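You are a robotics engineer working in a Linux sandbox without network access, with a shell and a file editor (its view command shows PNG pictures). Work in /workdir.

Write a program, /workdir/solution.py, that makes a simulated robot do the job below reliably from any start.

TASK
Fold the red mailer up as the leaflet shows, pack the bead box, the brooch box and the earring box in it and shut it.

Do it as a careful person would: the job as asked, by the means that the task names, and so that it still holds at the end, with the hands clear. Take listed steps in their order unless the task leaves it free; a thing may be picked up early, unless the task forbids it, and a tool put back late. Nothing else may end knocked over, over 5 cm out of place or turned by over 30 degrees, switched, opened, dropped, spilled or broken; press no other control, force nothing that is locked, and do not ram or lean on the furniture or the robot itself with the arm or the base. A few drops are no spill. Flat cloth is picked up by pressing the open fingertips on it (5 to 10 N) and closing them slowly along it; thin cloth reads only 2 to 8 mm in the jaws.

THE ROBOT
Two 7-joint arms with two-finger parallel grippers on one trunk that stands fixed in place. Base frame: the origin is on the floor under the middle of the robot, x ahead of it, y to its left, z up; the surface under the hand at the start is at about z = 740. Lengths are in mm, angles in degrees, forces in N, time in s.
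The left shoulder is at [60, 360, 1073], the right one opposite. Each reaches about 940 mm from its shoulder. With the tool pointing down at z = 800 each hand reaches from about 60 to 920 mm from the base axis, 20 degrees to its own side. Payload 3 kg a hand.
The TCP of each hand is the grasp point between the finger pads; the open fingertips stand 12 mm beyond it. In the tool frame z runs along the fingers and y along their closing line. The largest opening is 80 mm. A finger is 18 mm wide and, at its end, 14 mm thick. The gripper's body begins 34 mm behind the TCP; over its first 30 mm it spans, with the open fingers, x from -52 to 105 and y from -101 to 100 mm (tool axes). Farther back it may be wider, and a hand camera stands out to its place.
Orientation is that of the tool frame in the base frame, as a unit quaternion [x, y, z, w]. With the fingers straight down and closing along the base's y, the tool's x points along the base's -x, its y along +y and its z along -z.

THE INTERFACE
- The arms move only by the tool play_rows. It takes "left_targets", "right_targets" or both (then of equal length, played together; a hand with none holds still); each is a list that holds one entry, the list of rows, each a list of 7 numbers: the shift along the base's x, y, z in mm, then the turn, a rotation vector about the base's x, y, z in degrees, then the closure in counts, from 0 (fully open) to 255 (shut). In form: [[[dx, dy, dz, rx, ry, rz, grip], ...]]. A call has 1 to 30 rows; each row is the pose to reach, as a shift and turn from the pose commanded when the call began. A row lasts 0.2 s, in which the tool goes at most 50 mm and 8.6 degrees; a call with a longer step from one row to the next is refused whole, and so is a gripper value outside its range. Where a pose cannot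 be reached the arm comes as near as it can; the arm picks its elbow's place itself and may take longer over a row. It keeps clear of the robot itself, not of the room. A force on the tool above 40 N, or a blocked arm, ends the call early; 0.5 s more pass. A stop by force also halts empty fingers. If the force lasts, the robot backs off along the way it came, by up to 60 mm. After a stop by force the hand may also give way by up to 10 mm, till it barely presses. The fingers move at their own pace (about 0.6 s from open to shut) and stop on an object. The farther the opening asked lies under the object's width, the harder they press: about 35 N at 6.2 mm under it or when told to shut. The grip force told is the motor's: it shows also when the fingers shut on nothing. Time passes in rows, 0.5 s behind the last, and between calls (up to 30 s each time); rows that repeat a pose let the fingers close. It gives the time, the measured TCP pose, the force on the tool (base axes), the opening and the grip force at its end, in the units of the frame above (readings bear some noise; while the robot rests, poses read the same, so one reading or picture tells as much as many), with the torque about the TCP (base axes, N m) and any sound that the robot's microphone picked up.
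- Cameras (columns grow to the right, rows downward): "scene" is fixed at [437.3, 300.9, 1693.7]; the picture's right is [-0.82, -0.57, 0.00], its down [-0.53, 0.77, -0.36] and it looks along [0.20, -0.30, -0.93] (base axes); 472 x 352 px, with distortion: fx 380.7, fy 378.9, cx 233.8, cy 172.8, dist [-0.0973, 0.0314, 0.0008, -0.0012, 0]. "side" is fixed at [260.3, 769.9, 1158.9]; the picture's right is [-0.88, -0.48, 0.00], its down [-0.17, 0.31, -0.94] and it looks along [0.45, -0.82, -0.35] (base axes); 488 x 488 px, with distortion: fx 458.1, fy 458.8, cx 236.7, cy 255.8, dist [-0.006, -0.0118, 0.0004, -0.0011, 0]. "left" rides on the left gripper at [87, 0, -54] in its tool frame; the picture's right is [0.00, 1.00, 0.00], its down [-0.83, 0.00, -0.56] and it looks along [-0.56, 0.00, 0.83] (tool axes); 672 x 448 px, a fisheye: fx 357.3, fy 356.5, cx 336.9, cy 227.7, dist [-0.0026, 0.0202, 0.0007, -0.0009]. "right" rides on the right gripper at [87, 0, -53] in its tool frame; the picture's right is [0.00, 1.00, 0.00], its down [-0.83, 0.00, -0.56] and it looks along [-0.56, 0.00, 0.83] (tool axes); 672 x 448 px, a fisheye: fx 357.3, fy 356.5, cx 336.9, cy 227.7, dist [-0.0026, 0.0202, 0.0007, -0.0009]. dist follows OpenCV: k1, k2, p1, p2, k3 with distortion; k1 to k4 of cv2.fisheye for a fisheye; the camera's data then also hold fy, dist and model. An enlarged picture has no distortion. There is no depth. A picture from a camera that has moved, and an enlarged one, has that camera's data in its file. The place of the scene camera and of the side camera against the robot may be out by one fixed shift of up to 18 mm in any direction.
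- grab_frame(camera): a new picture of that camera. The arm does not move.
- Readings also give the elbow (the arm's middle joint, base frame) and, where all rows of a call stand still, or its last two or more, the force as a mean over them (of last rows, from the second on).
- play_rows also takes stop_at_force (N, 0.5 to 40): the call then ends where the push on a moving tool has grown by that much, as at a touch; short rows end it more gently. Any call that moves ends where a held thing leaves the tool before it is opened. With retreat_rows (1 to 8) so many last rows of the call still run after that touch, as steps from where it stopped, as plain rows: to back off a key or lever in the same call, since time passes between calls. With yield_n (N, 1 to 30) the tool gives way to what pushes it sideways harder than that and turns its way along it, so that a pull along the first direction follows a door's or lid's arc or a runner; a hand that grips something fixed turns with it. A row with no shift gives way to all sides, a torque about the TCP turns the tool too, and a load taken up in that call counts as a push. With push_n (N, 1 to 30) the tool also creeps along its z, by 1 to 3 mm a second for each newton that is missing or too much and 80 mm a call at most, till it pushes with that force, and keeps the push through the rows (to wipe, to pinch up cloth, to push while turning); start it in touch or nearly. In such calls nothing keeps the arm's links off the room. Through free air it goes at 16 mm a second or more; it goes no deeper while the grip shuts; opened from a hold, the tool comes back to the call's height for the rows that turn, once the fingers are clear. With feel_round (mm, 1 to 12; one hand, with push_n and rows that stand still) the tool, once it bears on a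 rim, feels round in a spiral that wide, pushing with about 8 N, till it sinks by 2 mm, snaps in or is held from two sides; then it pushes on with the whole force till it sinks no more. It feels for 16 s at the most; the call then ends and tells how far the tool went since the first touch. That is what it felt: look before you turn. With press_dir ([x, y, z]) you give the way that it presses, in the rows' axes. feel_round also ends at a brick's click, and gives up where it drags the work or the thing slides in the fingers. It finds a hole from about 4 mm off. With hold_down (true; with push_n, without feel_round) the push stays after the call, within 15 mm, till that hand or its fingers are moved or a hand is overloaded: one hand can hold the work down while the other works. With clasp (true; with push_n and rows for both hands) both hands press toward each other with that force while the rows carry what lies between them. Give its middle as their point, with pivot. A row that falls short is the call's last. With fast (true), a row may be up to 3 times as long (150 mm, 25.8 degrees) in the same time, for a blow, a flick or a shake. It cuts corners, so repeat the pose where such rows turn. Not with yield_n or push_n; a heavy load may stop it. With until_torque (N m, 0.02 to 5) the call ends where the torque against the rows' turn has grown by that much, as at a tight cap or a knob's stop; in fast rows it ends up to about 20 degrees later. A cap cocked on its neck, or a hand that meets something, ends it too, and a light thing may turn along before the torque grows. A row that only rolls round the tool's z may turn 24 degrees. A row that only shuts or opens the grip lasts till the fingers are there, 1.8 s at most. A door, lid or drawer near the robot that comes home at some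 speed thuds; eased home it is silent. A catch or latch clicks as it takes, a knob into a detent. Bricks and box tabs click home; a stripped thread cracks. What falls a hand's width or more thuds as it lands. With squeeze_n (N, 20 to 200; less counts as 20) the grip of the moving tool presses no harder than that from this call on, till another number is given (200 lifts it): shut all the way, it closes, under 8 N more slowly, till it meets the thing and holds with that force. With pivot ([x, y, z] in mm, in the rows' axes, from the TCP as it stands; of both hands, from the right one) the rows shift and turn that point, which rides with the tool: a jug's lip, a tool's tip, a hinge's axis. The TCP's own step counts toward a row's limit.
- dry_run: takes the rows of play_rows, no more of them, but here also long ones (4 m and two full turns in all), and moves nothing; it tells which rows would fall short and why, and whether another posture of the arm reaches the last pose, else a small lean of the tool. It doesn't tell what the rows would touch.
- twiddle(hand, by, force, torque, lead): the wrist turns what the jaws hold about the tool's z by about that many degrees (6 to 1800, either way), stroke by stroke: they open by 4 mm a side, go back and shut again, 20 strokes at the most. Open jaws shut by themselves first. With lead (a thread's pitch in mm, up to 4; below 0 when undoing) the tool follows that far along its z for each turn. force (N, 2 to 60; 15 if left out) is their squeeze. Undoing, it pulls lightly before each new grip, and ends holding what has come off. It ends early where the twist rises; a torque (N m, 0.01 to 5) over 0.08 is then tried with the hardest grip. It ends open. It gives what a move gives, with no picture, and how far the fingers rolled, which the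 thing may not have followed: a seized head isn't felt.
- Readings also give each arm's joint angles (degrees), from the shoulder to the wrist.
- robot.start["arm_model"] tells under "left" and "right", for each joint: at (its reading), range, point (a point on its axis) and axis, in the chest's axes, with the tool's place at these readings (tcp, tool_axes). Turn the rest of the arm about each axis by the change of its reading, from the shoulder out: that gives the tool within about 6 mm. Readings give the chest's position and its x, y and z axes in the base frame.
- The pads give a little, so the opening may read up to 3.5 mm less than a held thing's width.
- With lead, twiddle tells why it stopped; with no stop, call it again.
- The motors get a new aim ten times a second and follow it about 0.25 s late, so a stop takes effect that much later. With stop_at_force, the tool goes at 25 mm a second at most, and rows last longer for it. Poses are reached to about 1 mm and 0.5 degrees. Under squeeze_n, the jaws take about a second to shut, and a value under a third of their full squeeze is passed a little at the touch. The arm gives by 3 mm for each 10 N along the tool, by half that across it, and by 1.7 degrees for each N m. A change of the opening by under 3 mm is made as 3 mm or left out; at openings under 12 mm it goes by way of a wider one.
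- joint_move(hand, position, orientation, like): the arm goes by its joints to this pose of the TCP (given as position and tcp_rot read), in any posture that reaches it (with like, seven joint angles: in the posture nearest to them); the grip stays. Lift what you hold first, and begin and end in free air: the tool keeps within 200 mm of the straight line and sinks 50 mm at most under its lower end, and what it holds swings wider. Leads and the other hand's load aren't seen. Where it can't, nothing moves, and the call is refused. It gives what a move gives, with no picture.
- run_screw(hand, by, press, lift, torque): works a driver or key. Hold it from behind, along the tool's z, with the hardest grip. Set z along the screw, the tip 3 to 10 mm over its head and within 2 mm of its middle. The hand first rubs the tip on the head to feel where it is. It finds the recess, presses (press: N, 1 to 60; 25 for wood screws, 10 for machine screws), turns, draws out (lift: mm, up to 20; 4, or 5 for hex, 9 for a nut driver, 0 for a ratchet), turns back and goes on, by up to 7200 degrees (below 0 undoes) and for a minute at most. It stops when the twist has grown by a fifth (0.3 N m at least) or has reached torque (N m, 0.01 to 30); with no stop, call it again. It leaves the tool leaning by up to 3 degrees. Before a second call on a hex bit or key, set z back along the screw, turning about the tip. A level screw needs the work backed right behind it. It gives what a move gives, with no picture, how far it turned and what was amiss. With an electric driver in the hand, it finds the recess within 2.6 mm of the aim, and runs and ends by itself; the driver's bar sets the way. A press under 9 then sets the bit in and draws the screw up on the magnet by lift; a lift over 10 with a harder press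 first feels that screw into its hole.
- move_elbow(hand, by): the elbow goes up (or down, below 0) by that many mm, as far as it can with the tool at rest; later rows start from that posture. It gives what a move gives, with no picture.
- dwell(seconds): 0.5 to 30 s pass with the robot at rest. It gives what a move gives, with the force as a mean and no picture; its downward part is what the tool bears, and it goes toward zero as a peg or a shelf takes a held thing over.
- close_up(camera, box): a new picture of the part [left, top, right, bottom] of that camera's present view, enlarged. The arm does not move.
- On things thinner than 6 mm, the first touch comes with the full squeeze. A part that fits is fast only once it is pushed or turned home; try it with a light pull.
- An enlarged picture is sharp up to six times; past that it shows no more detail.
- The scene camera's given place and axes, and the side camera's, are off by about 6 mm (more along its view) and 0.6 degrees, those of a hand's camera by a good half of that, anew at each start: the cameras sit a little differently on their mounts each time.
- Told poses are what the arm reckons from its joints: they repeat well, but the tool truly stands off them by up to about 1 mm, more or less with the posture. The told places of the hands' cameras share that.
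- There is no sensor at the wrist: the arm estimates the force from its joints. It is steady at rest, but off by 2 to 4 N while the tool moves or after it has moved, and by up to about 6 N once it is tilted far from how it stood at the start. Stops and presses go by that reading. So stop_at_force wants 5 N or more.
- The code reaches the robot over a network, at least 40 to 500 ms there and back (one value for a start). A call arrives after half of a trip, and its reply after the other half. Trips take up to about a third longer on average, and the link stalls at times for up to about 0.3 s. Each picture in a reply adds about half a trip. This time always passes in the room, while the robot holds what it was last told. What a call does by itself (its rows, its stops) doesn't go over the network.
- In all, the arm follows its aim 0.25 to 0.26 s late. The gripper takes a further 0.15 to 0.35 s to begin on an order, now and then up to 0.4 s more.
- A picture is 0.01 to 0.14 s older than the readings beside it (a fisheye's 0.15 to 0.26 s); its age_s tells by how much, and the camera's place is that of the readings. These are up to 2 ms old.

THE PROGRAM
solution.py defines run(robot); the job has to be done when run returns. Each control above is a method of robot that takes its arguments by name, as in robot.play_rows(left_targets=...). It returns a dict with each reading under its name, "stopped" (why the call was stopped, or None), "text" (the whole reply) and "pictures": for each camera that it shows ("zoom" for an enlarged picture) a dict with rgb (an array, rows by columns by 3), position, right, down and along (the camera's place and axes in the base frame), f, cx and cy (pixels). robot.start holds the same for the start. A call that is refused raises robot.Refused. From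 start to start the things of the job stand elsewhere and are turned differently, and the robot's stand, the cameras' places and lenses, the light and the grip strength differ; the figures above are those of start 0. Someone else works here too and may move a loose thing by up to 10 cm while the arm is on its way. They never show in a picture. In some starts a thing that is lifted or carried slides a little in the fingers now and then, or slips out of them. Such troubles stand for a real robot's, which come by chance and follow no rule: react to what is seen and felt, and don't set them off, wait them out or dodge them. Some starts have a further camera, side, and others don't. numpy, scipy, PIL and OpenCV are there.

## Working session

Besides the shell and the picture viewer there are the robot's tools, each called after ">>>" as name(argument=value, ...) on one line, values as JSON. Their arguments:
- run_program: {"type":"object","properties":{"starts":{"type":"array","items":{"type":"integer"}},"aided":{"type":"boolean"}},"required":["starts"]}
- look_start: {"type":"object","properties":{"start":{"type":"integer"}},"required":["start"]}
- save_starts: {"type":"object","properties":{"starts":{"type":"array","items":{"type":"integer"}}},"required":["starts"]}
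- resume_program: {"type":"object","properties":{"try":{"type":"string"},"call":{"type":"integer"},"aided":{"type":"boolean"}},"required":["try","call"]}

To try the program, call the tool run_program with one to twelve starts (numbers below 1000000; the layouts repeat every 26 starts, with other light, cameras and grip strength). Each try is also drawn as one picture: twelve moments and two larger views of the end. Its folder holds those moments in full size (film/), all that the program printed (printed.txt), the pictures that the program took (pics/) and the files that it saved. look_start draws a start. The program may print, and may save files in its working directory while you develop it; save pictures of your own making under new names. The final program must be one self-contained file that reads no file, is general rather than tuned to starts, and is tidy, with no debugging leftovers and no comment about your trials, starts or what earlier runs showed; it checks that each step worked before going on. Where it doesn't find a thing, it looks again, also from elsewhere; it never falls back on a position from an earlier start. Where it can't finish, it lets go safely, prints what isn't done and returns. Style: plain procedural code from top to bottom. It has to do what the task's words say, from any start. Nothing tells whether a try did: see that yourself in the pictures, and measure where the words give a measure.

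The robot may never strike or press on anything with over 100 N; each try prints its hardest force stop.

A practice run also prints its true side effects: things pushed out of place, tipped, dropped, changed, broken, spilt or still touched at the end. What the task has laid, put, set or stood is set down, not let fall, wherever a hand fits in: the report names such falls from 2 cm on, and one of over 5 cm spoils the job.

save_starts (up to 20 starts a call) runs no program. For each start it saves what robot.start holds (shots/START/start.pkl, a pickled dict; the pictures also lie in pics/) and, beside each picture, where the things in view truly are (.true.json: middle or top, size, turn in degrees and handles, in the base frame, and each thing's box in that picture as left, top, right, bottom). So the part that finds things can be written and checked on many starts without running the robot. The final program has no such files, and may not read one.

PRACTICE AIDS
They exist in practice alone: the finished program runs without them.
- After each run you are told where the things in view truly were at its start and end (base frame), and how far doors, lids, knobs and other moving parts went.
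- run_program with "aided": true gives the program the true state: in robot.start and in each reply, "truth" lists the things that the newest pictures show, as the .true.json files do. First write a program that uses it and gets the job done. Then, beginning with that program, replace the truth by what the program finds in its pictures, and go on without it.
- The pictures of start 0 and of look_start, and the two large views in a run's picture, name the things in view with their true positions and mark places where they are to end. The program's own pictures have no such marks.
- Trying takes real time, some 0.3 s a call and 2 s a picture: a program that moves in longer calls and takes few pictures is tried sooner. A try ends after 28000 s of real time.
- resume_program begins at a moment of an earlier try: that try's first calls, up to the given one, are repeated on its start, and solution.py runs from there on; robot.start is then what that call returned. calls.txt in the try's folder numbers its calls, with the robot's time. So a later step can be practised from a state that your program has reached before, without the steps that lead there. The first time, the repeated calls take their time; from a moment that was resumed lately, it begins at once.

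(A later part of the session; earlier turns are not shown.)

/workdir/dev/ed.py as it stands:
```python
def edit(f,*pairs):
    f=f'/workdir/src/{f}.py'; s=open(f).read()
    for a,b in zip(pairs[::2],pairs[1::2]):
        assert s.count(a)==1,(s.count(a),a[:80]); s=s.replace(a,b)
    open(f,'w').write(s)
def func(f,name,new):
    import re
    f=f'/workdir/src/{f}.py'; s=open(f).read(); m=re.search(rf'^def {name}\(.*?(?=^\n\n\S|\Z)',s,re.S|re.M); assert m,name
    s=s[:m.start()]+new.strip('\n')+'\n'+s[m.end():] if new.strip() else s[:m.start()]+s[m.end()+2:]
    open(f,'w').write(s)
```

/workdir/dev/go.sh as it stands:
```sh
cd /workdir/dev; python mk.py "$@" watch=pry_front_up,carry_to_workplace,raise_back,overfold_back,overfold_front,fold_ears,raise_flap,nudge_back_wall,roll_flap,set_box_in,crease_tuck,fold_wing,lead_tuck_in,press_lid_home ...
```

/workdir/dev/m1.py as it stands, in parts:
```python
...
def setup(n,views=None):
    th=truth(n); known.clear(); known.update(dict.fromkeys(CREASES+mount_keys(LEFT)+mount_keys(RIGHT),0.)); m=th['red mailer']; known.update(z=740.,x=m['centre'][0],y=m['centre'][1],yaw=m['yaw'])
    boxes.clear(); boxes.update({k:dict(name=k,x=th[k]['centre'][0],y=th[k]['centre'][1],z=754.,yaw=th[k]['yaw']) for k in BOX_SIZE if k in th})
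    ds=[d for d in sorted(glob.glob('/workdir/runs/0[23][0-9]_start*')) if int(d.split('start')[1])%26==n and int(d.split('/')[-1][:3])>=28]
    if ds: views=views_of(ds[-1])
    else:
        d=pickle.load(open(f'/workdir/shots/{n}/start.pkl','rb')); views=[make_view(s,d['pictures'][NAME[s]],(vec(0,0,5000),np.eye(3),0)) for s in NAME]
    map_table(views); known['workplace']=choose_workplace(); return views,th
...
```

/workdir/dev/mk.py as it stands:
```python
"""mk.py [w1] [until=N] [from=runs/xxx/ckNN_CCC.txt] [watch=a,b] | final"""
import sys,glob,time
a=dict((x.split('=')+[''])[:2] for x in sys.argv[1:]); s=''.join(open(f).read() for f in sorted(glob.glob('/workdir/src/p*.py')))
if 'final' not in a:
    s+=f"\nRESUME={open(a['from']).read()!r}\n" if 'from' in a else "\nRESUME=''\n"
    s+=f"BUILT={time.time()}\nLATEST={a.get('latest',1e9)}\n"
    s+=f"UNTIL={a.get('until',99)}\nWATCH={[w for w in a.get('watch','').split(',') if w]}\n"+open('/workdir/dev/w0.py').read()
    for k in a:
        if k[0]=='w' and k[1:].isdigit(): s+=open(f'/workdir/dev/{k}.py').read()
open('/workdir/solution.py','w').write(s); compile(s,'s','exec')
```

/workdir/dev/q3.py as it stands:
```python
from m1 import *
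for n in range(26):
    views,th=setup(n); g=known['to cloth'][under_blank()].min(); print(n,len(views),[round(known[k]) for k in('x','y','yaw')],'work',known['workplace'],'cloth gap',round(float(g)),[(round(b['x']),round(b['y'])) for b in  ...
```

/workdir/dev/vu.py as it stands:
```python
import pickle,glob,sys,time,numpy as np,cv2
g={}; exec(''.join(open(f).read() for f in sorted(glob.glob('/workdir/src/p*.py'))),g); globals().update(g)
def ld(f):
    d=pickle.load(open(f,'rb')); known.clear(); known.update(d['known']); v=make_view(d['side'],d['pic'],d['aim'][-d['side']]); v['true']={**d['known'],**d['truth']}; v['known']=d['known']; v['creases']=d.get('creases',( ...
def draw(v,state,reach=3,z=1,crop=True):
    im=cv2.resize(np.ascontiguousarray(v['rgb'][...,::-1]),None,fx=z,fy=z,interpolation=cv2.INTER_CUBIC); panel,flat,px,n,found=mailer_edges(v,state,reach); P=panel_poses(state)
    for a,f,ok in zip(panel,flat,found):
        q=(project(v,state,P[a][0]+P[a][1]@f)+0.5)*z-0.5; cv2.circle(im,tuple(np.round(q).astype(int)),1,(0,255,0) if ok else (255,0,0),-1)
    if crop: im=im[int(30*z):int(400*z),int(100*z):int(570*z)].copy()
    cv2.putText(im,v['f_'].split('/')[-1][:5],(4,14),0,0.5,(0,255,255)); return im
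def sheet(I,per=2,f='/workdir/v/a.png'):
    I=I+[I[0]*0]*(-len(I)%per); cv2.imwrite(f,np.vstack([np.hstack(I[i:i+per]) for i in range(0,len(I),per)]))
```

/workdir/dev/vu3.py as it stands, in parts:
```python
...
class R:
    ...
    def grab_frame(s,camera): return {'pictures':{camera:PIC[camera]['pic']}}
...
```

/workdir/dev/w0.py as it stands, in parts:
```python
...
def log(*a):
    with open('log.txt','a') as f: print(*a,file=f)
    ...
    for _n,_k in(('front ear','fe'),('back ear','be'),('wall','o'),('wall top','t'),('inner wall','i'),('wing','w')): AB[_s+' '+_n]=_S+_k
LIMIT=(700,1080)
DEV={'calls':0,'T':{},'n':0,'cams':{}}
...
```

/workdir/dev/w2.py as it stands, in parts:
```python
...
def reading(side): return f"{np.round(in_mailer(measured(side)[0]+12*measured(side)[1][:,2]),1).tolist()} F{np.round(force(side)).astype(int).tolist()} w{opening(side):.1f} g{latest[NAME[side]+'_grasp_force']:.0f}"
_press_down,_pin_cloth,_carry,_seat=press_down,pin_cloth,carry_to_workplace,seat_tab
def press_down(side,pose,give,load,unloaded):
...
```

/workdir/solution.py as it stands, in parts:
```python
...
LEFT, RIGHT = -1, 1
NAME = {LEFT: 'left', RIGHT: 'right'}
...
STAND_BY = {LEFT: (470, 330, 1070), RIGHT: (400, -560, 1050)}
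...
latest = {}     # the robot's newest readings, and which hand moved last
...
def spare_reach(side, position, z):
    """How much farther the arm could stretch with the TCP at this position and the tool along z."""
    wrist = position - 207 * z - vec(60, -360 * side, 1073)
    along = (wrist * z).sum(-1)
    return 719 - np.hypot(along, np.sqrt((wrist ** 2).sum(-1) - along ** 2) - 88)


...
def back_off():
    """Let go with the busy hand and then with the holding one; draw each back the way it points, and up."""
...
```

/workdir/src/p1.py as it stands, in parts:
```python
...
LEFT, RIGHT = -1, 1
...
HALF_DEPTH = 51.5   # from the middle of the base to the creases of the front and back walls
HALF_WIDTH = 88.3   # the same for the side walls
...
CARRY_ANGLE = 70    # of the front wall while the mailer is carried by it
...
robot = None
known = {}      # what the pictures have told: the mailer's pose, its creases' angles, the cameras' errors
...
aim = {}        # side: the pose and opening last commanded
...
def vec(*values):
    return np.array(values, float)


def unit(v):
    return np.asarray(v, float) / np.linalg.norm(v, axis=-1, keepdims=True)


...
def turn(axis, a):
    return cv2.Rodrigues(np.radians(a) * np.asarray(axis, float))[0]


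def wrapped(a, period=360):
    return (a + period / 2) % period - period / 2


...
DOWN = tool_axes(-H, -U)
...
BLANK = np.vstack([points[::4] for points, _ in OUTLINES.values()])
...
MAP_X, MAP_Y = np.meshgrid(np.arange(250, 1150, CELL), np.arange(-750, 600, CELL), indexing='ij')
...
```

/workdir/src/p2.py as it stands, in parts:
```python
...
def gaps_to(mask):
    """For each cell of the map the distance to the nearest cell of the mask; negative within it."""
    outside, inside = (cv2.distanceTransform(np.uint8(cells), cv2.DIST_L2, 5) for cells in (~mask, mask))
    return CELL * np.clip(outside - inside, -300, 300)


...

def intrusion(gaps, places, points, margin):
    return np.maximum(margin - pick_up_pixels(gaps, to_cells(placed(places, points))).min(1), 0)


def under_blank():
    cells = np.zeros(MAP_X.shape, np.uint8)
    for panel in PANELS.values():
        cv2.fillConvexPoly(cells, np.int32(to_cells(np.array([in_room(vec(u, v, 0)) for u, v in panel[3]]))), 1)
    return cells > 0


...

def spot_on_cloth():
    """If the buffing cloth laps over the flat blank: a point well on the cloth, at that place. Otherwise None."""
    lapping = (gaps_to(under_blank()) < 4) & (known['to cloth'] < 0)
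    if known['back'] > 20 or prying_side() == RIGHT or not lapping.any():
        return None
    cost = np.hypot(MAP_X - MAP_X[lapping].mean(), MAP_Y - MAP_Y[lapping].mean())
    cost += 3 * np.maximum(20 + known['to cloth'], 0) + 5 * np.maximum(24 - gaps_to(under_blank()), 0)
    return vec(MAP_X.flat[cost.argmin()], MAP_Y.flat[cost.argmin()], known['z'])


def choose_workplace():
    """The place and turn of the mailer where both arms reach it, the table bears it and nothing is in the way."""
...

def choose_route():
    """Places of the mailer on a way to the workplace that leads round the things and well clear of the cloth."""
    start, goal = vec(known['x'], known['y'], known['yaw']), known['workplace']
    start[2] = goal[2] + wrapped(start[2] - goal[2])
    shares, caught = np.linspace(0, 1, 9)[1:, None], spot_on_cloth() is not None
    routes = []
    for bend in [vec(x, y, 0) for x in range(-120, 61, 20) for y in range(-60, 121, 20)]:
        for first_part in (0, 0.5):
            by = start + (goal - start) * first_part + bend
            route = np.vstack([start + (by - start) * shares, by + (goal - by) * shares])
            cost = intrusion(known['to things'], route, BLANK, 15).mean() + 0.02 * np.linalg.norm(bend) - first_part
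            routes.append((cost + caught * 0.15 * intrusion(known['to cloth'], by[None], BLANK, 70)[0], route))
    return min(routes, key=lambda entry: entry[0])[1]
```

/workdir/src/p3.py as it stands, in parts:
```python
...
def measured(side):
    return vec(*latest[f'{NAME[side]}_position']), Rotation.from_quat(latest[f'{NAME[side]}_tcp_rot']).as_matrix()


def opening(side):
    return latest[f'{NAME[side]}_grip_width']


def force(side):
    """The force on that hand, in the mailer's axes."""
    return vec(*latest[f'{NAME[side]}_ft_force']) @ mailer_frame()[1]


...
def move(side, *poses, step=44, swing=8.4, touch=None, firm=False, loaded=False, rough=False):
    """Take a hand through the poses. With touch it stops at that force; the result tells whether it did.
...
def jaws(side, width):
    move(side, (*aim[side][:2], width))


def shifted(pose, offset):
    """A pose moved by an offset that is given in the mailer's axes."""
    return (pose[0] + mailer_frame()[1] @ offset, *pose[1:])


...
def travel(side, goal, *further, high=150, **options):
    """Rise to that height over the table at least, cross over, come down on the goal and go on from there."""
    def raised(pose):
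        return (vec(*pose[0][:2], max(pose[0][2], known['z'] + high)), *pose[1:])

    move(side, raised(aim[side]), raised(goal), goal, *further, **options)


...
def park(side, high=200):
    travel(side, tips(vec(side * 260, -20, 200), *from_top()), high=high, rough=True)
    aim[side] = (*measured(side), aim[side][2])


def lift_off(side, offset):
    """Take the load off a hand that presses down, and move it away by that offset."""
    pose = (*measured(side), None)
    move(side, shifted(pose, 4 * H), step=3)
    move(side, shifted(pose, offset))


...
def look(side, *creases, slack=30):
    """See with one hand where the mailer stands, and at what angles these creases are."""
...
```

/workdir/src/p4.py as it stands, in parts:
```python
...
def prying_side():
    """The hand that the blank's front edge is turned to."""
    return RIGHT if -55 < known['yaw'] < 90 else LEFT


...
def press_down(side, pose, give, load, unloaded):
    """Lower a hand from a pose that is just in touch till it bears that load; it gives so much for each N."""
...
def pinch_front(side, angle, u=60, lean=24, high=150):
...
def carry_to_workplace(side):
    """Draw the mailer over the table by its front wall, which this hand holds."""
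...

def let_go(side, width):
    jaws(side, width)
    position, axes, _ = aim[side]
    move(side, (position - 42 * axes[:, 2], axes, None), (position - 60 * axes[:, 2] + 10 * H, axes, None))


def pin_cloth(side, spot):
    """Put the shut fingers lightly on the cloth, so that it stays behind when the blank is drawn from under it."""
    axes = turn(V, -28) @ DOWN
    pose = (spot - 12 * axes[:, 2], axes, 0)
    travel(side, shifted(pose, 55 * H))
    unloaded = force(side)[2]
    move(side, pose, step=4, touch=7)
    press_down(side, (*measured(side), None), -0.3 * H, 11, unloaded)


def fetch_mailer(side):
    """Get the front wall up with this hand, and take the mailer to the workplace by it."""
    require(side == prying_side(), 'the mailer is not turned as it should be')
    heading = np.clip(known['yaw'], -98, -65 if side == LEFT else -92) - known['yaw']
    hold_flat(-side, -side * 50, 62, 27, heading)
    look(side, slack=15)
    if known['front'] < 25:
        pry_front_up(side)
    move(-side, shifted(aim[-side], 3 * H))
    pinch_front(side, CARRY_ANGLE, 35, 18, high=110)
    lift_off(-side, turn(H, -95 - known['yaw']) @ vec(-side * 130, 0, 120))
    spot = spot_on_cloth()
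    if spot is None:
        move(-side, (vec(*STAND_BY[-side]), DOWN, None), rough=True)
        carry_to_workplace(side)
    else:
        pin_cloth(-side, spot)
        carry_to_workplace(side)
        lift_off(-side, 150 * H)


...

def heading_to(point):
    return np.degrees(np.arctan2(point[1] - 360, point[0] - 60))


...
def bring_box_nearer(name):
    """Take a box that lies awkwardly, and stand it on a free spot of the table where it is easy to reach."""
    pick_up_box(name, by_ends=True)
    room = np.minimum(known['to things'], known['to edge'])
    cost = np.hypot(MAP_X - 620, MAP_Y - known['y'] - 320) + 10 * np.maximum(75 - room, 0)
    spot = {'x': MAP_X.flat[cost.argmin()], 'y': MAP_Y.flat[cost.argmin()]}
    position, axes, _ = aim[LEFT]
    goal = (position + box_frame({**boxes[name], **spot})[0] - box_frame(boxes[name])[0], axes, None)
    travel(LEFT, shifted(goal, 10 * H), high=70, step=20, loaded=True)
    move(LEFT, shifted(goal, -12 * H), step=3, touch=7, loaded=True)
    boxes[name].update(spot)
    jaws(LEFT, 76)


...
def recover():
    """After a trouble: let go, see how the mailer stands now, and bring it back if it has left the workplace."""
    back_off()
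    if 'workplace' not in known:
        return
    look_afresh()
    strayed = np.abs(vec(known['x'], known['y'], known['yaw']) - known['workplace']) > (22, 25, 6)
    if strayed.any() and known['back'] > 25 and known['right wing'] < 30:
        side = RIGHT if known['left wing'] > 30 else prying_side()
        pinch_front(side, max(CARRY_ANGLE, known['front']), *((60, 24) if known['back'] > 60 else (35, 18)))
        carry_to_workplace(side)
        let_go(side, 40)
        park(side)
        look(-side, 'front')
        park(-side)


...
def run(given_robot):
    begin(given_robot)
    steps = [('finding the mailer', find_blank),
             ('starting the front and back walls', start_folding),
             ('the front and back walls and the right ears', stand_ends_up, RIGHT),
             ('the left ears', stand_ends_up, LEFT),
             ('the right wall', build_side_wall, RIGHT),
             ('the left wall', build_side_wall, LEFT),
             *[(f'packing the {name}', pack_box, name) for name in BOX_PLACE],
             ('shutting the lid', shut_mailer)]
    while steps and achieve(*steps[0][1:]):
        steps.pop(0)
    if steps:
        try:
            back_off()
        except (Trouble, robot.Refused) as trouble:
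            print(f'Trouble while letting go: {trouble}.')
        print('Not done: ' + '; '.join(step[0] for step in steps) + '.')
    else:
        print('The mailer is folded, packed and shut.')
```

View /workdir/v/a.png

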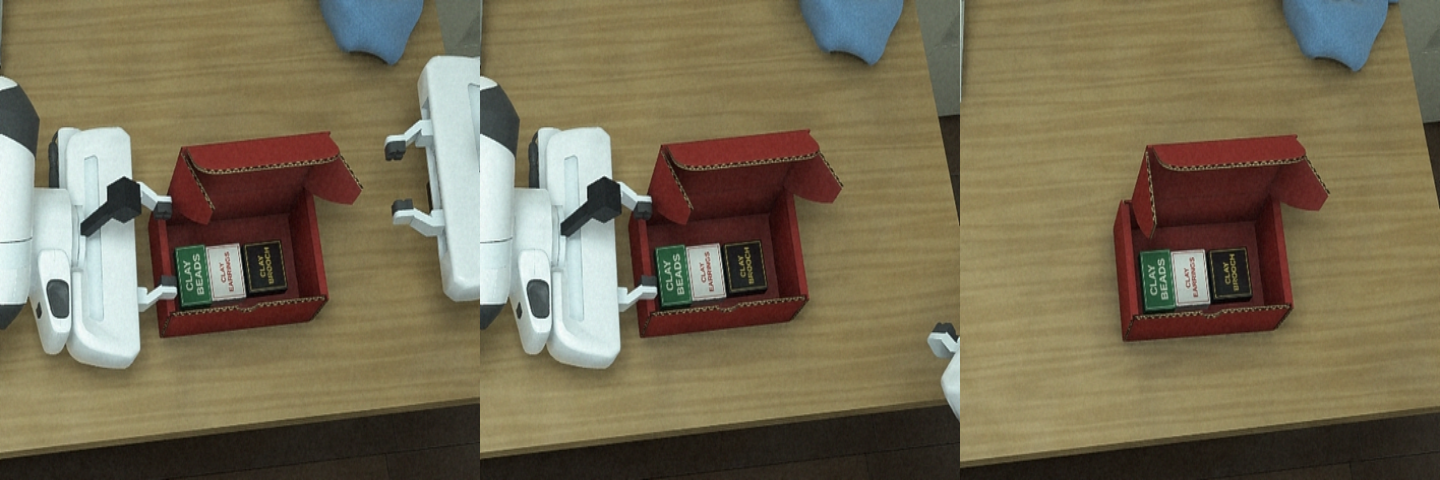

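```bash
cd /workdir/dev; cp ../src/p4.py p4_pin.bak; cp ../src/p2.py p2_pin.bak; cat > e2.py <<'EOF'
from ed import *
func('p4','pin_cloth','''
def lift_cloth(side, spot):
    """Pinch the cloth's end up, so that the blank can be drawn from under it. Gives the pose that lays it down."""
    inside = known['to cloth'] < 0
    inward = unit(vec(MAP_X[inside].mean(), MAP_Y[inside].mean(), known['z']) - spot)
    axes = turn(V, -15) @ DOWN
    pose = (spot - 12 * axes[:, 2], axes, 64)
    travel(side, shifted(pose, 50 * H))
    for _ in range(2):
        unloaded = force(side)[2]
        move(side, pose, step=4, touch=7)
        press_down(side, (*measured(side), None), -0.3 * H, 9, unloaded)
        move(side, *[(*aim[side][:2], width) for width in np.linspace(60, 0, 16)])
        move(side, (pose[0] + 45 * inward + 90 * H, axes, None), step=12)
        if opening(side) > 0.8:
            break
        jaws(side, 64)
        move(side, shifted(pose, 40 * H))
    return pose[0] + 20 * inward + 10 * H, axes, None
''')
edit('p4',"""        pin_cloth(-side, spot)
        carry_to_workplace(side)
        lift_off(-side, 150 * H)
""","""        resting = lift_cloth(-side, spot)
        carry_to_workplace(side)
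        move(-side, resting, step=12)
        jaws(-side, 70)
        move(-side, shifted(aim[-side], 150 * H))
""",
"""def let_go(side, width):""","""def let_go(side, width):""",
"""        side = RIGHT if known['left wing'] > 30 else prying_side()
        pinch_front(side, max(CARRY_ANGLE, known['front']), *((60, 24) if known['back'] > 60 else (35, 18)))
        carry_to_workplace(side)
        let_go(side, 40)
        park(side)
        look(-side, 'front')
        park(-side)
""","""        slide_to_workplace()
""",
"""def heading_to(point):""",'''def slide_to_workplace():
    """Draw the partly folded mailer to the workplace."""
    side = RIGHT if known['left wing'] > 30 else prying_side()
    pinch_front(side, max(CARRY_ANGLE, known['front']), *((60, 24) if known['back'] > 60 else (35, 18)))
    carry_to_workplace(side)
    let_go(side, 40)
    park(side)
    look(-side, 'front')
    park(-side)


def clear_way_to_boxes():
    """If the lid stands where the left arm passes, move the mailer aside; folded, it needs less room."""
    if known['y'] > -140:
        known['workplace'] = choose_workplace()
        if known['workplace'][1] < known['y'] - 25:
            slide_to_workplace()


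def heading_to(point):''',
"""             *[(f'packing""","""             ('making room for packing', clear_way_to_boxes),
             *[(f'packing""",
"""    cost = np.hypot(MAP_X - 620, MAP_Y - known['y'] - 320) + 10 * np.maximum(75 - room, 0)
""","""    cost = np.hypot(MAP_X - 620, MAP_Y - known['y'] - 320) + 10 * np.maximum(75 - room, 0)
    cost += 10 * np.maximum(280 - np.hypot(MAP_X - known['x'], MAP_Y - known['y']), 0)
""")
func('p2','spot_on_cloth','''
def spot_on_cloth():
    """If the buffing cloth laps over the flat blank: a point well on the cloth, at that place. Otherwise None."""
    lapping = (gaps_to(under_blank()) < 8) & (known['to cloth'] < 0)
    if known['back'] > 20 or known['front'] > 60 and known['cloth cleared'] or not lapping.any():
        return None
    cost = np.hypot(MAP_X - MAP_X[lapping].mean(), MAP_Y - MAP_Y[lapping].mean())
    cost += 3 * np.maximum(22 + known['to cloth'], 0)
    return vec(MAP_X.flat[cost.argmin()], MAP_Y.flat[cost.argmin()], known['z'])
'''.replace("known['front'] > 60 and known['cloth cleared']","prying_side() == RIGHT"))
edit('p2',"""def intrusion(gaps, places, points, margin):
""","""def intrusion(gaps, places, points, margin):
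    \"\"\"For each place, how far these points of the blank come within the margin. Side walls that stand draw them in.\"\"\"
    if known['left wall'] > 82:
        points = np.clip(points, (-131, -55, 0), (131, 75, 0))
""")
func('p2','choose_route','''
def choose_route():
    """Places of the mailer on a way to the workplace that leads round the things."""
    start, goal = vec(known['x'], known['y'], known['yaw']), known['workplace']
    start[2] = goal[2] + wrapped(start[2] - goal[2])
    shares, routes = np.linspace(0, 1, 9)[1:, None], []
    for bend in [vec(x, y, 0) for x in range(-120, 61, 20) for y in range(-60, 121, 20)]:
        for first_part in (0, 0.5):
            by = start + (goal - start) * first_part + bend
            route = np.vstack([start + (by - start) * shares, by + (goal - by) * shares])
            cost = intrusion(known['to things'], route, BLANK, 15).mean() + 0.02 * np.linalg.norm(bend) - first_part
            routes.append((cost, route))
    return min(routes, key=lambda entry: entry[0])[1]
''')
EOF
python e2.py; sed -i 's/\[23\]\[0-9\]_start\*/[23][0-46-9]_start*/' m1.py; cat > q4.py <<'EOF'
from m1 import *
for n in (18,12,13,10):
    views,th=setup(n); w=known['workplace']; known.update(zip(('x','y','yaw'),w)); known['left wall']=90; known['back']=88
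    known['workplace']=choose_workplace(); print(n,w,known['workplace'],choose_route()[[7,-1]].round().tolist())
    known.update(zip(('x','y','yaw'),known['workplace']))
    room = np.minimum(known['to things'], known['to edge'])
    cost = np.hypot(MAP_X - 620, MAP_Y - known['y'] - 320) + 10 * np.maximum(75 - room, 0)
    cost += 10 * np.maximum(280 - np.hypot(MAP_X - known['x'], MAP_Y - known['y']), 0); i=cost.argmin(); print('  relay',MAP_X.flat[i],MAP_Y.flat[i],room.flat[i])
EOF
python q4.py; timeout 200 python m1.py 18 1 5 25 10 12 2 8
```

```text
18 [560. -85. -98.] [ 570. -135.  -95.] [[565.0, -110.0, -96.0], [570.0, -135.0, -95.0]]
  relay 631.0 138.0 58.73489
12 [ 535. -260.  -92.] [ 565. -210.  -95.] [[550.0, -235.0, -94.0], [565.0, -210.0, -95.0]]
  relay 742.0 180.0 74.90699
13 [ 610. -190.  -95.] [ 620. -175.  -95.] [[615.0, -182.0, -95.0], [620.0, -175.0, -95.0]]
  relay 616.0 144.0 75.0
10 [ 560. -160.  -92.] [ 565. -185.  -95.] [[562.0, -172.0, -94.0], [565.0, -185.0, -95.0]]
  relay 706.0 57.0 74.9535
18 7 [[534.0, -93.0, -112.0], [560.0, -85.0, -98.0]] None 0.1
1 7 [[465.0, -42.0, -116.0], [560.0, -155.0, -92.0]] [ 808. -318.  740.] 0.1
5 7 [[540.0, -160.0, -113.0], [565.0, -185.0, -95.0]] [ 826. -393.  740.] 0.1
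25 7 [[576.0, -224.0, -114.0], [565.0, -230.0, -95.0]] [ 823. -450.  740.] 0.1
10 7 [[568.0, -129.0, -64.0], [560.0, -160.0, -92.0]] None 0.1
12 7 [[578.0, -278.0, -87.0], [535.0, -260.0, -92.0]] None 0.1
2 2 [[676.0, -204.0, -112.0], [615.0, -200.0, -92.0]] [ 814. -438.  740.] 0.1
8 7 [[598.0, -177.0, -107.0], [565.0, -185.0, -95.0]] None 0.1
```

View /workdir/v/a.png

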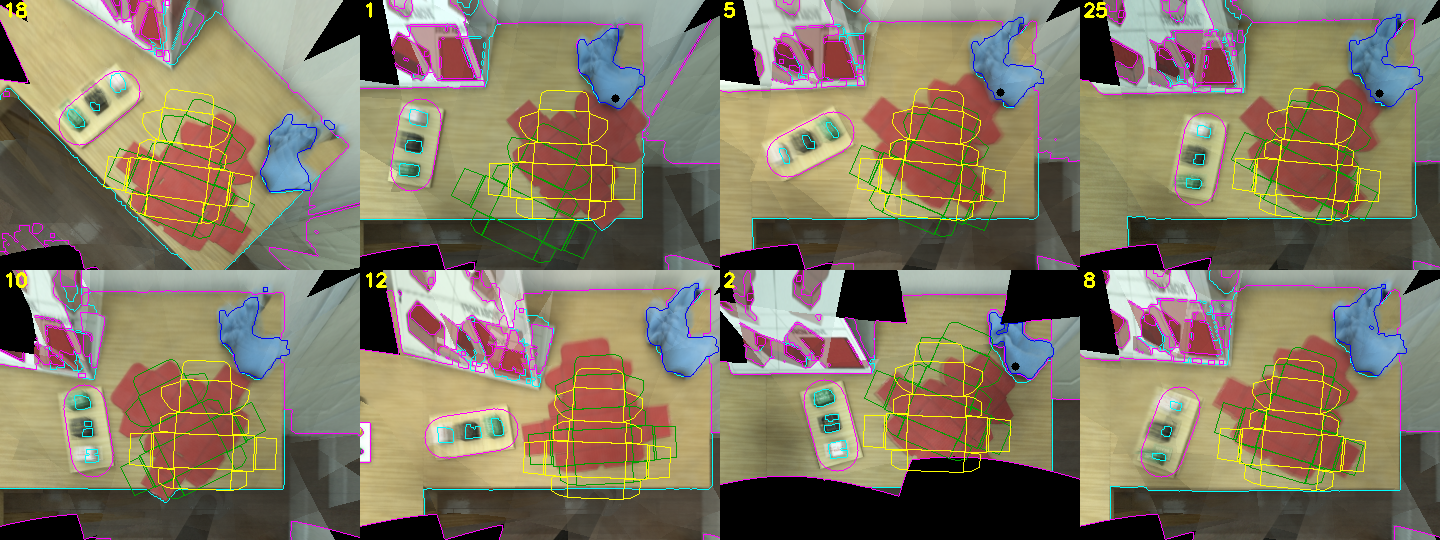

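```bash
cd /workdir/dev; cat > e3.py <<'EOF'
from ed import *
edit('p2',"(-131, -55, 0), (131, 75, 0))","(-HALF_WIDTH, -HALF_DEPTH, 0), (HALF_WIDTH, 75, 0))")
func('p4','lift_cloth','''
def lift_cloth(side, spot):
    """Pinch the cloth's end up, so that the blank can be drawn from under it. Gives the pose that lays it down."""
    inside = known['to cloth'] < 0
    inward = unit(vec(MAP_X[inside].mean(), MAP_Y[inside].mean(), known['z']) - spot)
    axes = turn(V, -15) @ DOWN
    pose = (spot - 12 * axes[:, 2], axes, 64)
    travel(side, shifted(pose, 50 * H))
    for load in (9, 13):
        jaws(side, 64)
        move(side, shifted(pose, 30 * H))
        unloaded = force(side)[2]
        move(side, pose, step=4, touch=7)
        press_down(side, (*measured(side), None), -0.3 * H, load, unloaded)
        move(side, *[(*aim[side][:2], width) for width in np.linspace(60, 0, 16)])
        if opening(side) > 0.8:
            break
    move(side, (pose[0] + 45 * inward + 90 * H, axes, None), step=12)
    return pose[0] + 20 * inward + 10 * H, axes, None
''')
s=open('w2.py').read().replace('_pin_cloth,','').replace('pin_cloth,',''); s+='''_lift=lift_cloth
def lift_cloth(side,spot):
    r=_lift(side,spot); log('  cloth lifted',reading(side)); robot.grab_frame(camera='scene'); return r
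'''
open('w2.py','w').write(s)
s=open('w0.py').read().replace('LIMIT=(700,1080)','LIMIT=(700,1000)'); open('w0.py','w').write(s)
EOF
python e3.py; python q4.py; python q3.py | cut -c1-150
```

```text
18 [560. -85. -98.] [ 565. -175.  -95.] [[562.0, -130.0, -96.0], [565.0, -175.0, -95.0]]
  relay 631.0 111.0 74.95348
12 [ 535. -260.  -92.] [ 565. -185.  -95.] [[550.0, -222.0, -94.0], [565.0, -185.0, -95.0]]
  relay 742.0 180.0 74.90699
13 [ 610. -190.  -95.] [ 620. -175.  -95.] [[615.0, -182.0, -95.0], [620.0, -175.0, -95.0]]
  relay 616.0 144.0 75.0
10 [ 560. -160.  -92.] [ 565. -185.  -95.] [[562.0, -172.0, -94.0], [565.0, -185.0, -95.0]]
  relay 706.0 57.0 74.9535
0 2 [597, -166, -78] work [ 600. -185.  -95.] cloth gap 113 [(576, 173), (693, 276), (634, 225)]
1 7 [610, -168, -139] work [ 560. -155.  -92.] cloth gap -47 [(592, 294), (746, 267), (669, 280)]
2 2 [618, -208, -133] work [ 615. -200.  -92.] cloth gap 4 [(713, 137), (563, 96), (638, 116)]
3 7 [574, -182, -70] work [ 565. -185.  -95.] cloth gap 99 [(588, 165), (702, 272), (645, 218)]
4 2 [599, -128, -107] work [ 620. -190.  -92.] cloth gap 71 [(586, 202), (742, 199), (664, 200)]
5 7 [635, -174, -131] work [ 565. -185.  -95.] cloth gap -11 [(707, 108), (634, 246), (671, 177)]
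6 2 [558, -170, -83] work [ 565. -185.  -95.] cloth gap 101 [(684, 224), (530, 199), (607, 211)]
7 7 [633, -189, -87] work [ 565. -190.  -95.] cloth gap 49 [(543, 298), (592, 150), (567, 224)]
8 7 [631, -169, -119] work [ 565. -185.  -95.] cloth gap 10 [(544, 204), (691, 152), (617, 178)]
9 7 [593, -130, -87] work [ 565. -185.  -92.] cloth gap 65 [(564, 173), (596, 326), (580, 250)]
10 7 [616, -138, -35] work [ 560. -160.  -92.] cloth gap 6 [(698, 197), (544, 171), (621, 184)]
11 2 [614, -186, -75] work [ 565. -185.  -95.] cloth gap 87 [(735, 225), (606, 137), (671, 181)]
12 7 [620, -257, -82] work [ 535. -260.  -92.] cloth gap 84 [(625, 37), (602, 192), (614, 115)]
13 7 [679, -242, -121] work [ 610. -190.  -95.] cloth gap 45 [(846, 38), (752, 163), (799, 101)]
14 2 [622, -246, -104] work [ 540. -125.  -92.] cloth gap 25 [(590, 209), (706, 105), (648, 157)]
15 2 [539, -205, -79] work [ 570. -235.  -92.] cloth gap 178 [(674, 37), (736, 180), (705, 108)]
16 2 [541, -120, -103] work [ 575. -185.  -95.] cloth gap 119 [(716, 145), (563, 176), (640, 160)]
17 2 [633, -197, -109] work [ 580. -185.  -95.] cloth gap 7 [(683, 201), (529, 176), (606, 189)]
18 7 [509, -101, -127] work [560. -85. -98.] cloth gap 12 [(732, 210), (831, 90), (782, 150)]
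19 2 [600, -183, -120] work [ 595. -210.  -95.] cloth gap 101 [(750, 87), (598, 122), (674, 105)]
20 2 [578, -208, -83] work [ 575. -200.  -95.] cloth gap 51 [(727, 42), (751, 196), (739, 119)]
21 7 [652, -262, -107] work [ 560. -245.  -95.] cloth gap 13 [(544, 178), (648, 60), (596, 119)]
22 2 [600, -195, -125] work [ 610. -205.  -92.] cloth gap 65 [(542, 91), (686, 151), (614, 121)]
23 2 [585, -268, -100] work [ 565. -185.  -95.] cloth gap 27 [(515, 139), (664, 184), (590, 162)]
24 7 [682, -206, -129] work [ 620. -175.  -95.] cloth gap 32 [(711, 175), (841, 90), (776, 132)]
25 7 [627, -218, -134] work [ 565. -230.  -95.] cloth gap 4 [(550, 104), (703, 72), (627, 88)]
```

```bash
cd /workdir/dev; cat > q5.py <<'EOF'
from m1 import *
import vu
class Fake:
    class Refused(Exception): pass
    def __init__(s): s.p={k:[vec(*STAND_BY[k]),DOWN,80] for k in NAME}; s.n=0
    def out(s,stop=None):
        o=dict(text='',stopped=stop)
        for k,n in NAME.items():
            p,a,w=s.p[k]; tip=(p+12*a[:,2])[2]
            o.update({f'{n}_position':p,f'{n}_tcp_rot':Rotation.from_matrix(a).as_quat(),f'{n}_grip_width':max(w,2.7),f'{n}_ft_force':[0,0,max(0,(745-tip)*3.3)]})
        return o
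    def play_rows(s,stop_at_force=None,**k):
        for key,(rows,) in k.items():
            side=LEFT if key[0]=='l' else RIGHT; p,a,_=aim[side]; last=np.zeros(6)
            for r in np.array(rows):
                assert np.linalg.norm(r[:3]-last[:3])<=50 and np.degrees((Rotation.from_rotvec(r[3:6],degrees=True)*Rotation.from_rotvec(last[3:6],degrees=True).inv()).magnitude())<8.6
                last=r; s.p[side]=[p+r[:3],turn(r[3:6],1)@a,80*(1-r[6]/255)]
            print(key[0],len(rows),np.round(s.p[side][0]),round(s.p[side][2]),'spare',round(spare_reach(side,s.p[side][0],s.p[side][1][:,2])))
        return s.out()
f=vu.g['robot']=Fake(); vu.g['look']=lambda *a,**k:None
for n in (1,25):
    setup(n); latest.update(f.out()); aim.update({k:tuple(f.p[k]) for k in NAME}); r=lift_cloth(RIGHT,spot_on_cloth()); move(RIGHT,r,step=12)
setup(18); known.update(zip(('x','y','yaw'),known['workplace'])); known.update({'left wall':90,'back':88,'front':90}); clear_way_to_boxes(); print(known['x'],known['y']); back_off()
EOF
python q5.py && sh go.sh w2 && python -m pyflakes ../solution.py 2>/dev/null | head
```

```text
r 16 [ 805. -318.  802.] 64 spare 104
r 1 [ 805. -318.  802.] 64 spare 104
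r 1 [ 805. -318.  782.] 64 spare 101
r 8 [ 805. -318.  752.] 64 spare 95
r 2 [ 805. -318.  754.] 64 spare 95
r 16 [ 805. -318.  754.] 0 spare 95
r 9 [ 848. -307.  842.] 0 spare 65
r 7 [ 824. -313.  762.] 0 spare 78
r 10 [ 820. -450.  802.] 64 spare 85
r 1 [ 820. -450.  802.] 64 spare 85
r 1 [ 820. -450.  782.] 64 spare 82
r 8 [ 820. -450.  752.] 64 spare 76
r 2 [ 820. -450.  754.] 64 spare 76
r 16 [ 820. -450.  754.] 0 spare 76
r 9 [ 865. -449.  842.] 0 spare 45
r 7 [ 840. -449.  762.] 0 spare 59
l 18 [518. -14. 837.] 56 spare 250
l 3 [518. -14. 792.] 56 spare 242
l 1 [518. -14. 792.] 0 spare 242
l 18 [ 519. -106.  792.] 0 spare 190
l 1 [ 519. -106.  792.] 40 spare 190
l 2 [521. -82. 857.] 40 spare 213
l 17 [568.  86. 952.] 40 spare 222
r 14 [ 522. -432.  952.] 0 spare 329
565.0 -175.0
r 1 [ 522. -432.  954.] 0 spare 329
r 1 [ 522. -432.  954.] 64 spare 329
r 6 [ 522. -432. 1020.] 80 spare 309
r 7 [ 400. -560. 1050.] 80 spare 362
l 1 [568.  86. 954.] 40 spare 222
l 1 [568.  86. 954.] 64 spare 222
l 6 [ 568.   86. 1020.] 80 spare 206
l 9 [ 470.  330. 1070.] 80 spare 337
1409
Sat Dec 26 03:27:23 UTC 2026
```

>>> run_program(starts=[104,105,106,109,116,118,119,121,122,125,126,127], aided=true)

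```text
start 104: the program ran to its end; ended at 1001 s after 428 calls; force stops 0; side effects: order box left dust is still touched; picture: runs/036_start104/film.png
truly, at the start (base frame, mm): red mailer middle [597.0, -166.0, 741.0], turned -78.0 degrees; bead box middle [576.0, 173.0, 754.0], turned 136.0 degrees; red mailer inside top [601.0, -166.0, 743.0], turned -78.0 degrees; brooch box middle [634.0, 225.0, 754.0], turned 131.0 degrees; earring box middle [693.0, 276.0, 754.0], turned 127.0 degrees; red mailer back wall middle [678.0, -149.0, 741.0], turned to -0.0 degrees (shut 90.0, open 0.0); red mailer right back ear middle [699.0, -254.0, 741.0], turned to 0.0 degrees (shut 90.0, open 0.0); red mailer right outer wall middle [622.0, -284.0, 741.0], turned to -0.0 degrees (shut 90.0, open 0.0); red mailer right wall top middle [630.0, -318.0, 741.0], turned to -0.0 degrees (shut 90.0, open 0.0); red mailer lid middle [757.0, -131.0, 741.0], turned to -0.0 degrees (shut 90.0, open 0.0); red mailer right lid wing middle [779.0, -229.0, 741.0], turned to 0.0 degrees (shut 90.0, open 0.0); red mailer front wall middle [516.0, -184.0, 741.0], turned to 0.0 degrees (shut 90.0, open 0.0); red mailer right front ear middle [540.0, -289.0, 741.0], turned to -0.0 degrees (shut 90.0, open 0.0); red mailer right inner wall middle [637.0, -351.0, 741.0], turned to -0.0 degrees (shut 90.0, open 0.0); red mailer left back ear middle [654.0, -44.0, 741.0], turned to 0.0 degrees (shut 90.0, open 0.0); red mailer left outer wall middle [571.0, -49.0, 741.0], turned to -0.0 degrees (shut 90.0, open 0.0)
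truly, at the end (base frame, mm): red mailer middle [587.0, -185.0, 741.0], turned -88.0 degrees; bead box middle [581.0, -139.0, 751.0], turned -179.0 degrees; red mailer inside top [591.0, -185.0, 743.0], turned -88.0 degrees; brooch box middle [585.0, -224.0, 751.0], turned 92.0 degrees; earring box middle [581.0, -178.0, 751.0], turned -178.0 degrees; red mailer left wall top middle [584.0, -100.0, 804.0], turned to 94.6 degrees (shut 90.0, open 0.0); red mailer left outer wall middle [584.0, -96.0, 773.0], turned to 89.6 degrees (shut 90.0, open 0.0); red mailer left inner wall middle [584.0, -103.0, 773.0], turned to 84.7 degrees (shut 90.0, open 0.0); red mailer left lid wing middle [615.0, -114.0, 855.0], turned to 107.1 degrees (shut 90.0, open 0.0); red mailer left back ear middle [613.0, -99.0, 772.0], turned to 89.4 degrees (shut 90.0, open 0.0); red mailer left front ear middle [555.0, -101.0, 772.0], turned to 89.4 degrees (shut 90.0, open 0.0); red mailer lid middle [640.0, -183.0, 854.0], turned to -0.1 degrees (shut 90.0, open 0.0); red mailer back wall middle [639.0, -183.0, 773.0], turned to 89.5 degrees (shut 90.0, open 0.0); red mailer front wall middle [536.0, -187.0, 773.0], turned to 90.1 degrees (shut 90.0, open 0.0); red mailer tuck flap middle [621.0, -184.0, 925.0], turned to 42.9 degrees (shut 90.0, open 0.0); red mailer right wall top middle [590.0, -270.0, 805.0], turned to 88.8 degrees (shut 90.0, open 0.0)
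truly, parts that move: red mailer back wall turns from 90 (shut) to 0 (open) degrees: -0 at the start, -0 to 144.1 on the way, 89.5 at the end; red mailer right back ear turns from 90 (shut) to 0 (open) degrees: 0 at the start, -17.6 to 136.3 on the way, 89.4 at the end; red mailer right outer wall turns from 90 (shut) to 0 (open) degrees: -0 at the start, -1.5 to 90.4 on the way, 89.6 at the end; red mailer right wall top turns from 90 (shut) to 0 (open) degrees: -0 at the start, -0.6 to 90.9 on the way, 88.8 at the end; red mailer lid turns from 90 (shut) to 0 (open) degrees: -0 at the start, -0.6 to 7.4 on the way, -0.1 at the end; red mailer right lid wing turns from 90 (shut) to 0 (open) degrees: 0 at the start, -1.4 to 92.4 on the way, 49.9 at the end; red mailer front wall turns from 90 (shut) to 0 (open) degrees: 0 at the start, 0 to 142 on the way, 90.1 at the end; red mailer right front ear turns from 90 (shut) to 0 (open) degrees: -0 at the start, -11.5 to 133.5 on the way, 89.4 at the end
Trouble: the right wing does not stay in.
Trouble: the right wing does not stay in.

start 105: the program ran to its end; ended at 148 s after 61 calls; force stops 0; side effects: buffing cloth is still touched; picture: runs/036_start105/film.png
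truly, at the start (base frame, mm): red mailer middle [610.0, -168.0, 742.0], turned -139.0 degrees; bead box middle [592.0, 294.0, 754.0], turned 85.0 degrees; red mailer inside top [613.0, -171.0, 743.0], turned -139.0 degrees; brooch box middle [669.0, 280.0, 754.0], turned 80.0 degrees; earring box middle [746.0, 267.0, 754.0], turned 75.0 degrees; red mailer right front ear middle [476.0, -178.0, 742.0], turned to -0.0 degrees (shut 90.0, open 0.0); red mailer right outer wall middle [520.0, -247.0, 742.0], turned to -0.1 degrees (shut 90.0, open 0.0); red mailer front wall middle [556.0, -106.0, 742.0], turned to -0.0 degrees (shut 90.0, open 0.0); red mailer right wall top middle [494.0, -270.0, 742.0], turned to -0.0 degrees (shut 90.0, open 0.0); red mailer right inner wall middle [468.0, -293.0, 742.0], turned to 0.0 degrees (shut 90.0, open 0.0); red mailer right back ear middle [583.0, -300.0, 742.0], turned to -0.0 degrees (shut 90.0, open 0.0); red mailer back wall middle [665.0, -231.0, 742.0], turned to 0.1 degrees (shut 90.0, open 0.0); red mailer left front ear middle [637.0, -36.0, 742.0], turned to -0.0 degrees (shut 90.0, open 0.0); red mailer left outer wall middle [700.0, -89.0, 742.0], turned to -0.0 degrees (shut 90.0, open 0.0); red mailer right lid wing middle [643.0, -358.0, 743.0], turned to -0.0 degrees (shut 90.0, open 0.0); red mailer lid middle [719.0, -292.0, 743.0], turned to 0.0 degrees (shut 90.0, open 0.0)
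truly, at the end (base frame, mm): red mailer middle [644.0, -197.0, 754.0], turned -132.0 degrees; bead box middle [592.0, 294.0, 754.0], turned 85.0 degrees; red mailer inside top [647.0, -200.0, 756.0], turned -132.0 degrees; brooch box middle [669.0, 280.0, 754.0], turned 80.0 degrees; earring box middle [746.0, 267.0, 754.0], turned 75.0 degrees; red mailer tuck flap middle [819.0, -353.0, 816.0], turned to -1.4 degrees (shut 90.0, open 0.0); blue cloth middle [899.0, -291.0, 775.0], its own corners [[947.0, -304.0, 741.0], [952.0, -186.0, 741.0], [829.0, -311.0, 782.0], [884.0, -413.0, 742.0]], 23% lying open; red mailer left lid wing middle [829.0, -228.0, 796.0], turned to 0.0 degrees (shut 90.0, open 0.0); red mailer lid middle [763.0, -303.0, 796.0], turned to 1.2 degrees (shut 90.0, open 0.0); red mailer front wall middle [585.0, -144.0, 751.0], turned to 30.7 degrees (shut 90.0, open 0.0); red mailer left front ear middle [657.0, -65.0, 751.0], turned to 0.7 degrees (shut 90.0, open 0.0); red mailer back wall middle [705.0, -251.0, 774.0], turned to 1.5 degrees (shut 90.0, open 0.0); red mailer left back ear middle [775.0, -170.0, 773.0], turned to 0.1 degrees (shut 90.0, open 0.0); red mailer right front ear middle [514.0, -225.0, 751.0], turned to -0.0 degrees (shut 90.0, open 0.0); red mailer right lid wing middle [696.0, -378.0, 796.0], turned to -0.0 degrees (shut 90.0, open 0.0); red mailer left outer wall middle [724.0, -108.0, 754.0], turned to 0.1 degrees (shut 90.0, open 0.0)
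truly, parts that move: red mailer right front ear turns from 90 (shut) to 0 (open) degrees: -0 at the start, -0 to -0 on the way, -0 at the end; red mailer right outer wall turns from 90 (shut) to 0 (open) degrees: -0.1 at the start, -0.1 to 0.3 on the way, 0.2 at the end; red mailer front wall turns from 90 (shut) to 0 (open) degrees: -0 at the start, -0 to 70.2 on the way, 30.7 at the end; red mailer right wall top turns from 90 (shut) to 0 (open) degrees: -0 at the start, -0 to -0 on the way, -0 at the end; red mailer right inner wall turns from 90 (shut) to 0 (open) degrees: 0 at the start, 0 to 0 on the way, -0 at the end; red mailer right back ear turns from 90 (shut) to 0 (open) degrees: -0 at the start, -0 to 0.2 on the way, 0.2 at the end; red mailer back wall turns from 90 (shut) to 0 (open) degrees: 0.1 at the start, -0 to 2.2 on the way, 1.5 at the end; red mailer left front ear turns from 90 (shut) to 0 (open) degrees: -0 at the start, -0 to 0.7 on the way, 0.7 at the end

start 106: the program ran to its end; ended at 1002 s after 472 calls; force stops 0; side effects: none; picture: runs/036_start106/film.png
truly, at the start (base frame, mm): red mailer middle [618.0, -208.0, 741.0], turned -133.0 degrees; bead box middle [713.0, 137.0, 754.0], turned -70.0 degrees; red mailer inside top [621.0, -211.0, 743.0], turned -133.0 degrees; brooch box middle [638.0, 116.0, 754.0], turned -75.0 degrees; earring box middle [563.0, 96.0, 754.0], turned -79.0 degrees; narrow plywood board middle [638.0, 116.0, 743.0], turned -75.0 degrees; red mailer back wall middle [679.0, -265.0, 741.0], turned to -0.0 degrees (shut 90.0, open 0.0); red mailer right outer wall middle [536.0, -296.0, 741.0], turned to -0.0 degrees (shut 90.0, open 0.0); red mailer right back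 ear middle [604.0, -342.0, 741.0], turned to 0.0 degrees (shut 90.0, open 0.0); mailer leaflet middle [890.0, 203.0, 873.0], turned -90.0 degrees; red mailer front wall middle [558.0, -151.0, 741.0], turned to 0.0 degrees (shut 90.0, open 0.0); red mailer right wall top middle [512.0, -321.0, 741.0], turned to -0.0 degrees (shut 90.0, open 0.0); red mailer right front ear middle [485.0, -231.0, 741.0], turned to -0.0 degrees (shut 90.0, open 0.0); red mailer lid middle [738.0, -320.0, 741.0], turned to -0.0 degrees (shut 90.0, open 0.0); red mailer right lid wing middle [670.0, -393.0, 741.0], turned to 0.0 degrees (shut 90.0, open 0.0); red mailer left back ear middle [751.0, -185.0, 741.0], turned to 0.0 degrees (shut 90.0, open 0.0)
truly, at the end (base frame, mm): red mailer middle [567.0, -260.0, 741.0], turned -93.0 degrees; bead box middle [565.0, -214.0, 751.0], turned -3.0 degrees; red mailer inside top [571.0, -260.0, 743.0], turned -93.0 degrees; brooch box middle [560.0, -301.0, 751.0], turned -93.0 degrees; earring box middle [563.0, 95.0, 754.0], turned -79.0 degrees; red mailer tuck flap middle [620.0, -263.0, 932.0], turned to 0.7 degrees (shut 90.0, open 0.0); red mailer lid middle [619.0, -263.0, 854.0], turned to 0.0 degrees (shut 90.0, open 0.0); red mailer left lid wing middle [624.0, -163.0, 854.0], turned to 1.3 degrees (shut 90.0, open 0.0); red mailer left wall top middle [571.0, -175.0, 805.0], turned to 90.2 degrees (shut 90.0, open 0.0); red mailer front wall middle [515.0, -258.0, 773.0], turned to 90.0 degrees (shut 90.0, open 0.0); red mailer left inner wall middle [571.0, -179.0, 774.0], turned to 89.2 degrees (shut 90.0, open 0.0); red mailer right lid wing middle [614.0, -363.0, 854.0], turned to 0.5 degrees (shut 90.0, open 0.0); red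 mailer left front ear middle [542.0, -174.0, 772.0], turned to 89.4 degrees (shut 90.0, open 0.0); red mailer left outer wall middle [571.0, -172.0, 773.0], turned to 89.6 degrees (shut 90.0, open 0.0); red mailer right wall top middle [563.0, -345.0, 805.0], turned to 89.5 degrees (shut 90.0, open 0.0); red mailer back wall middle [619.0, -263.0, 773.0], turned to 89.4 degrees (shut 90.0, open 0.0)
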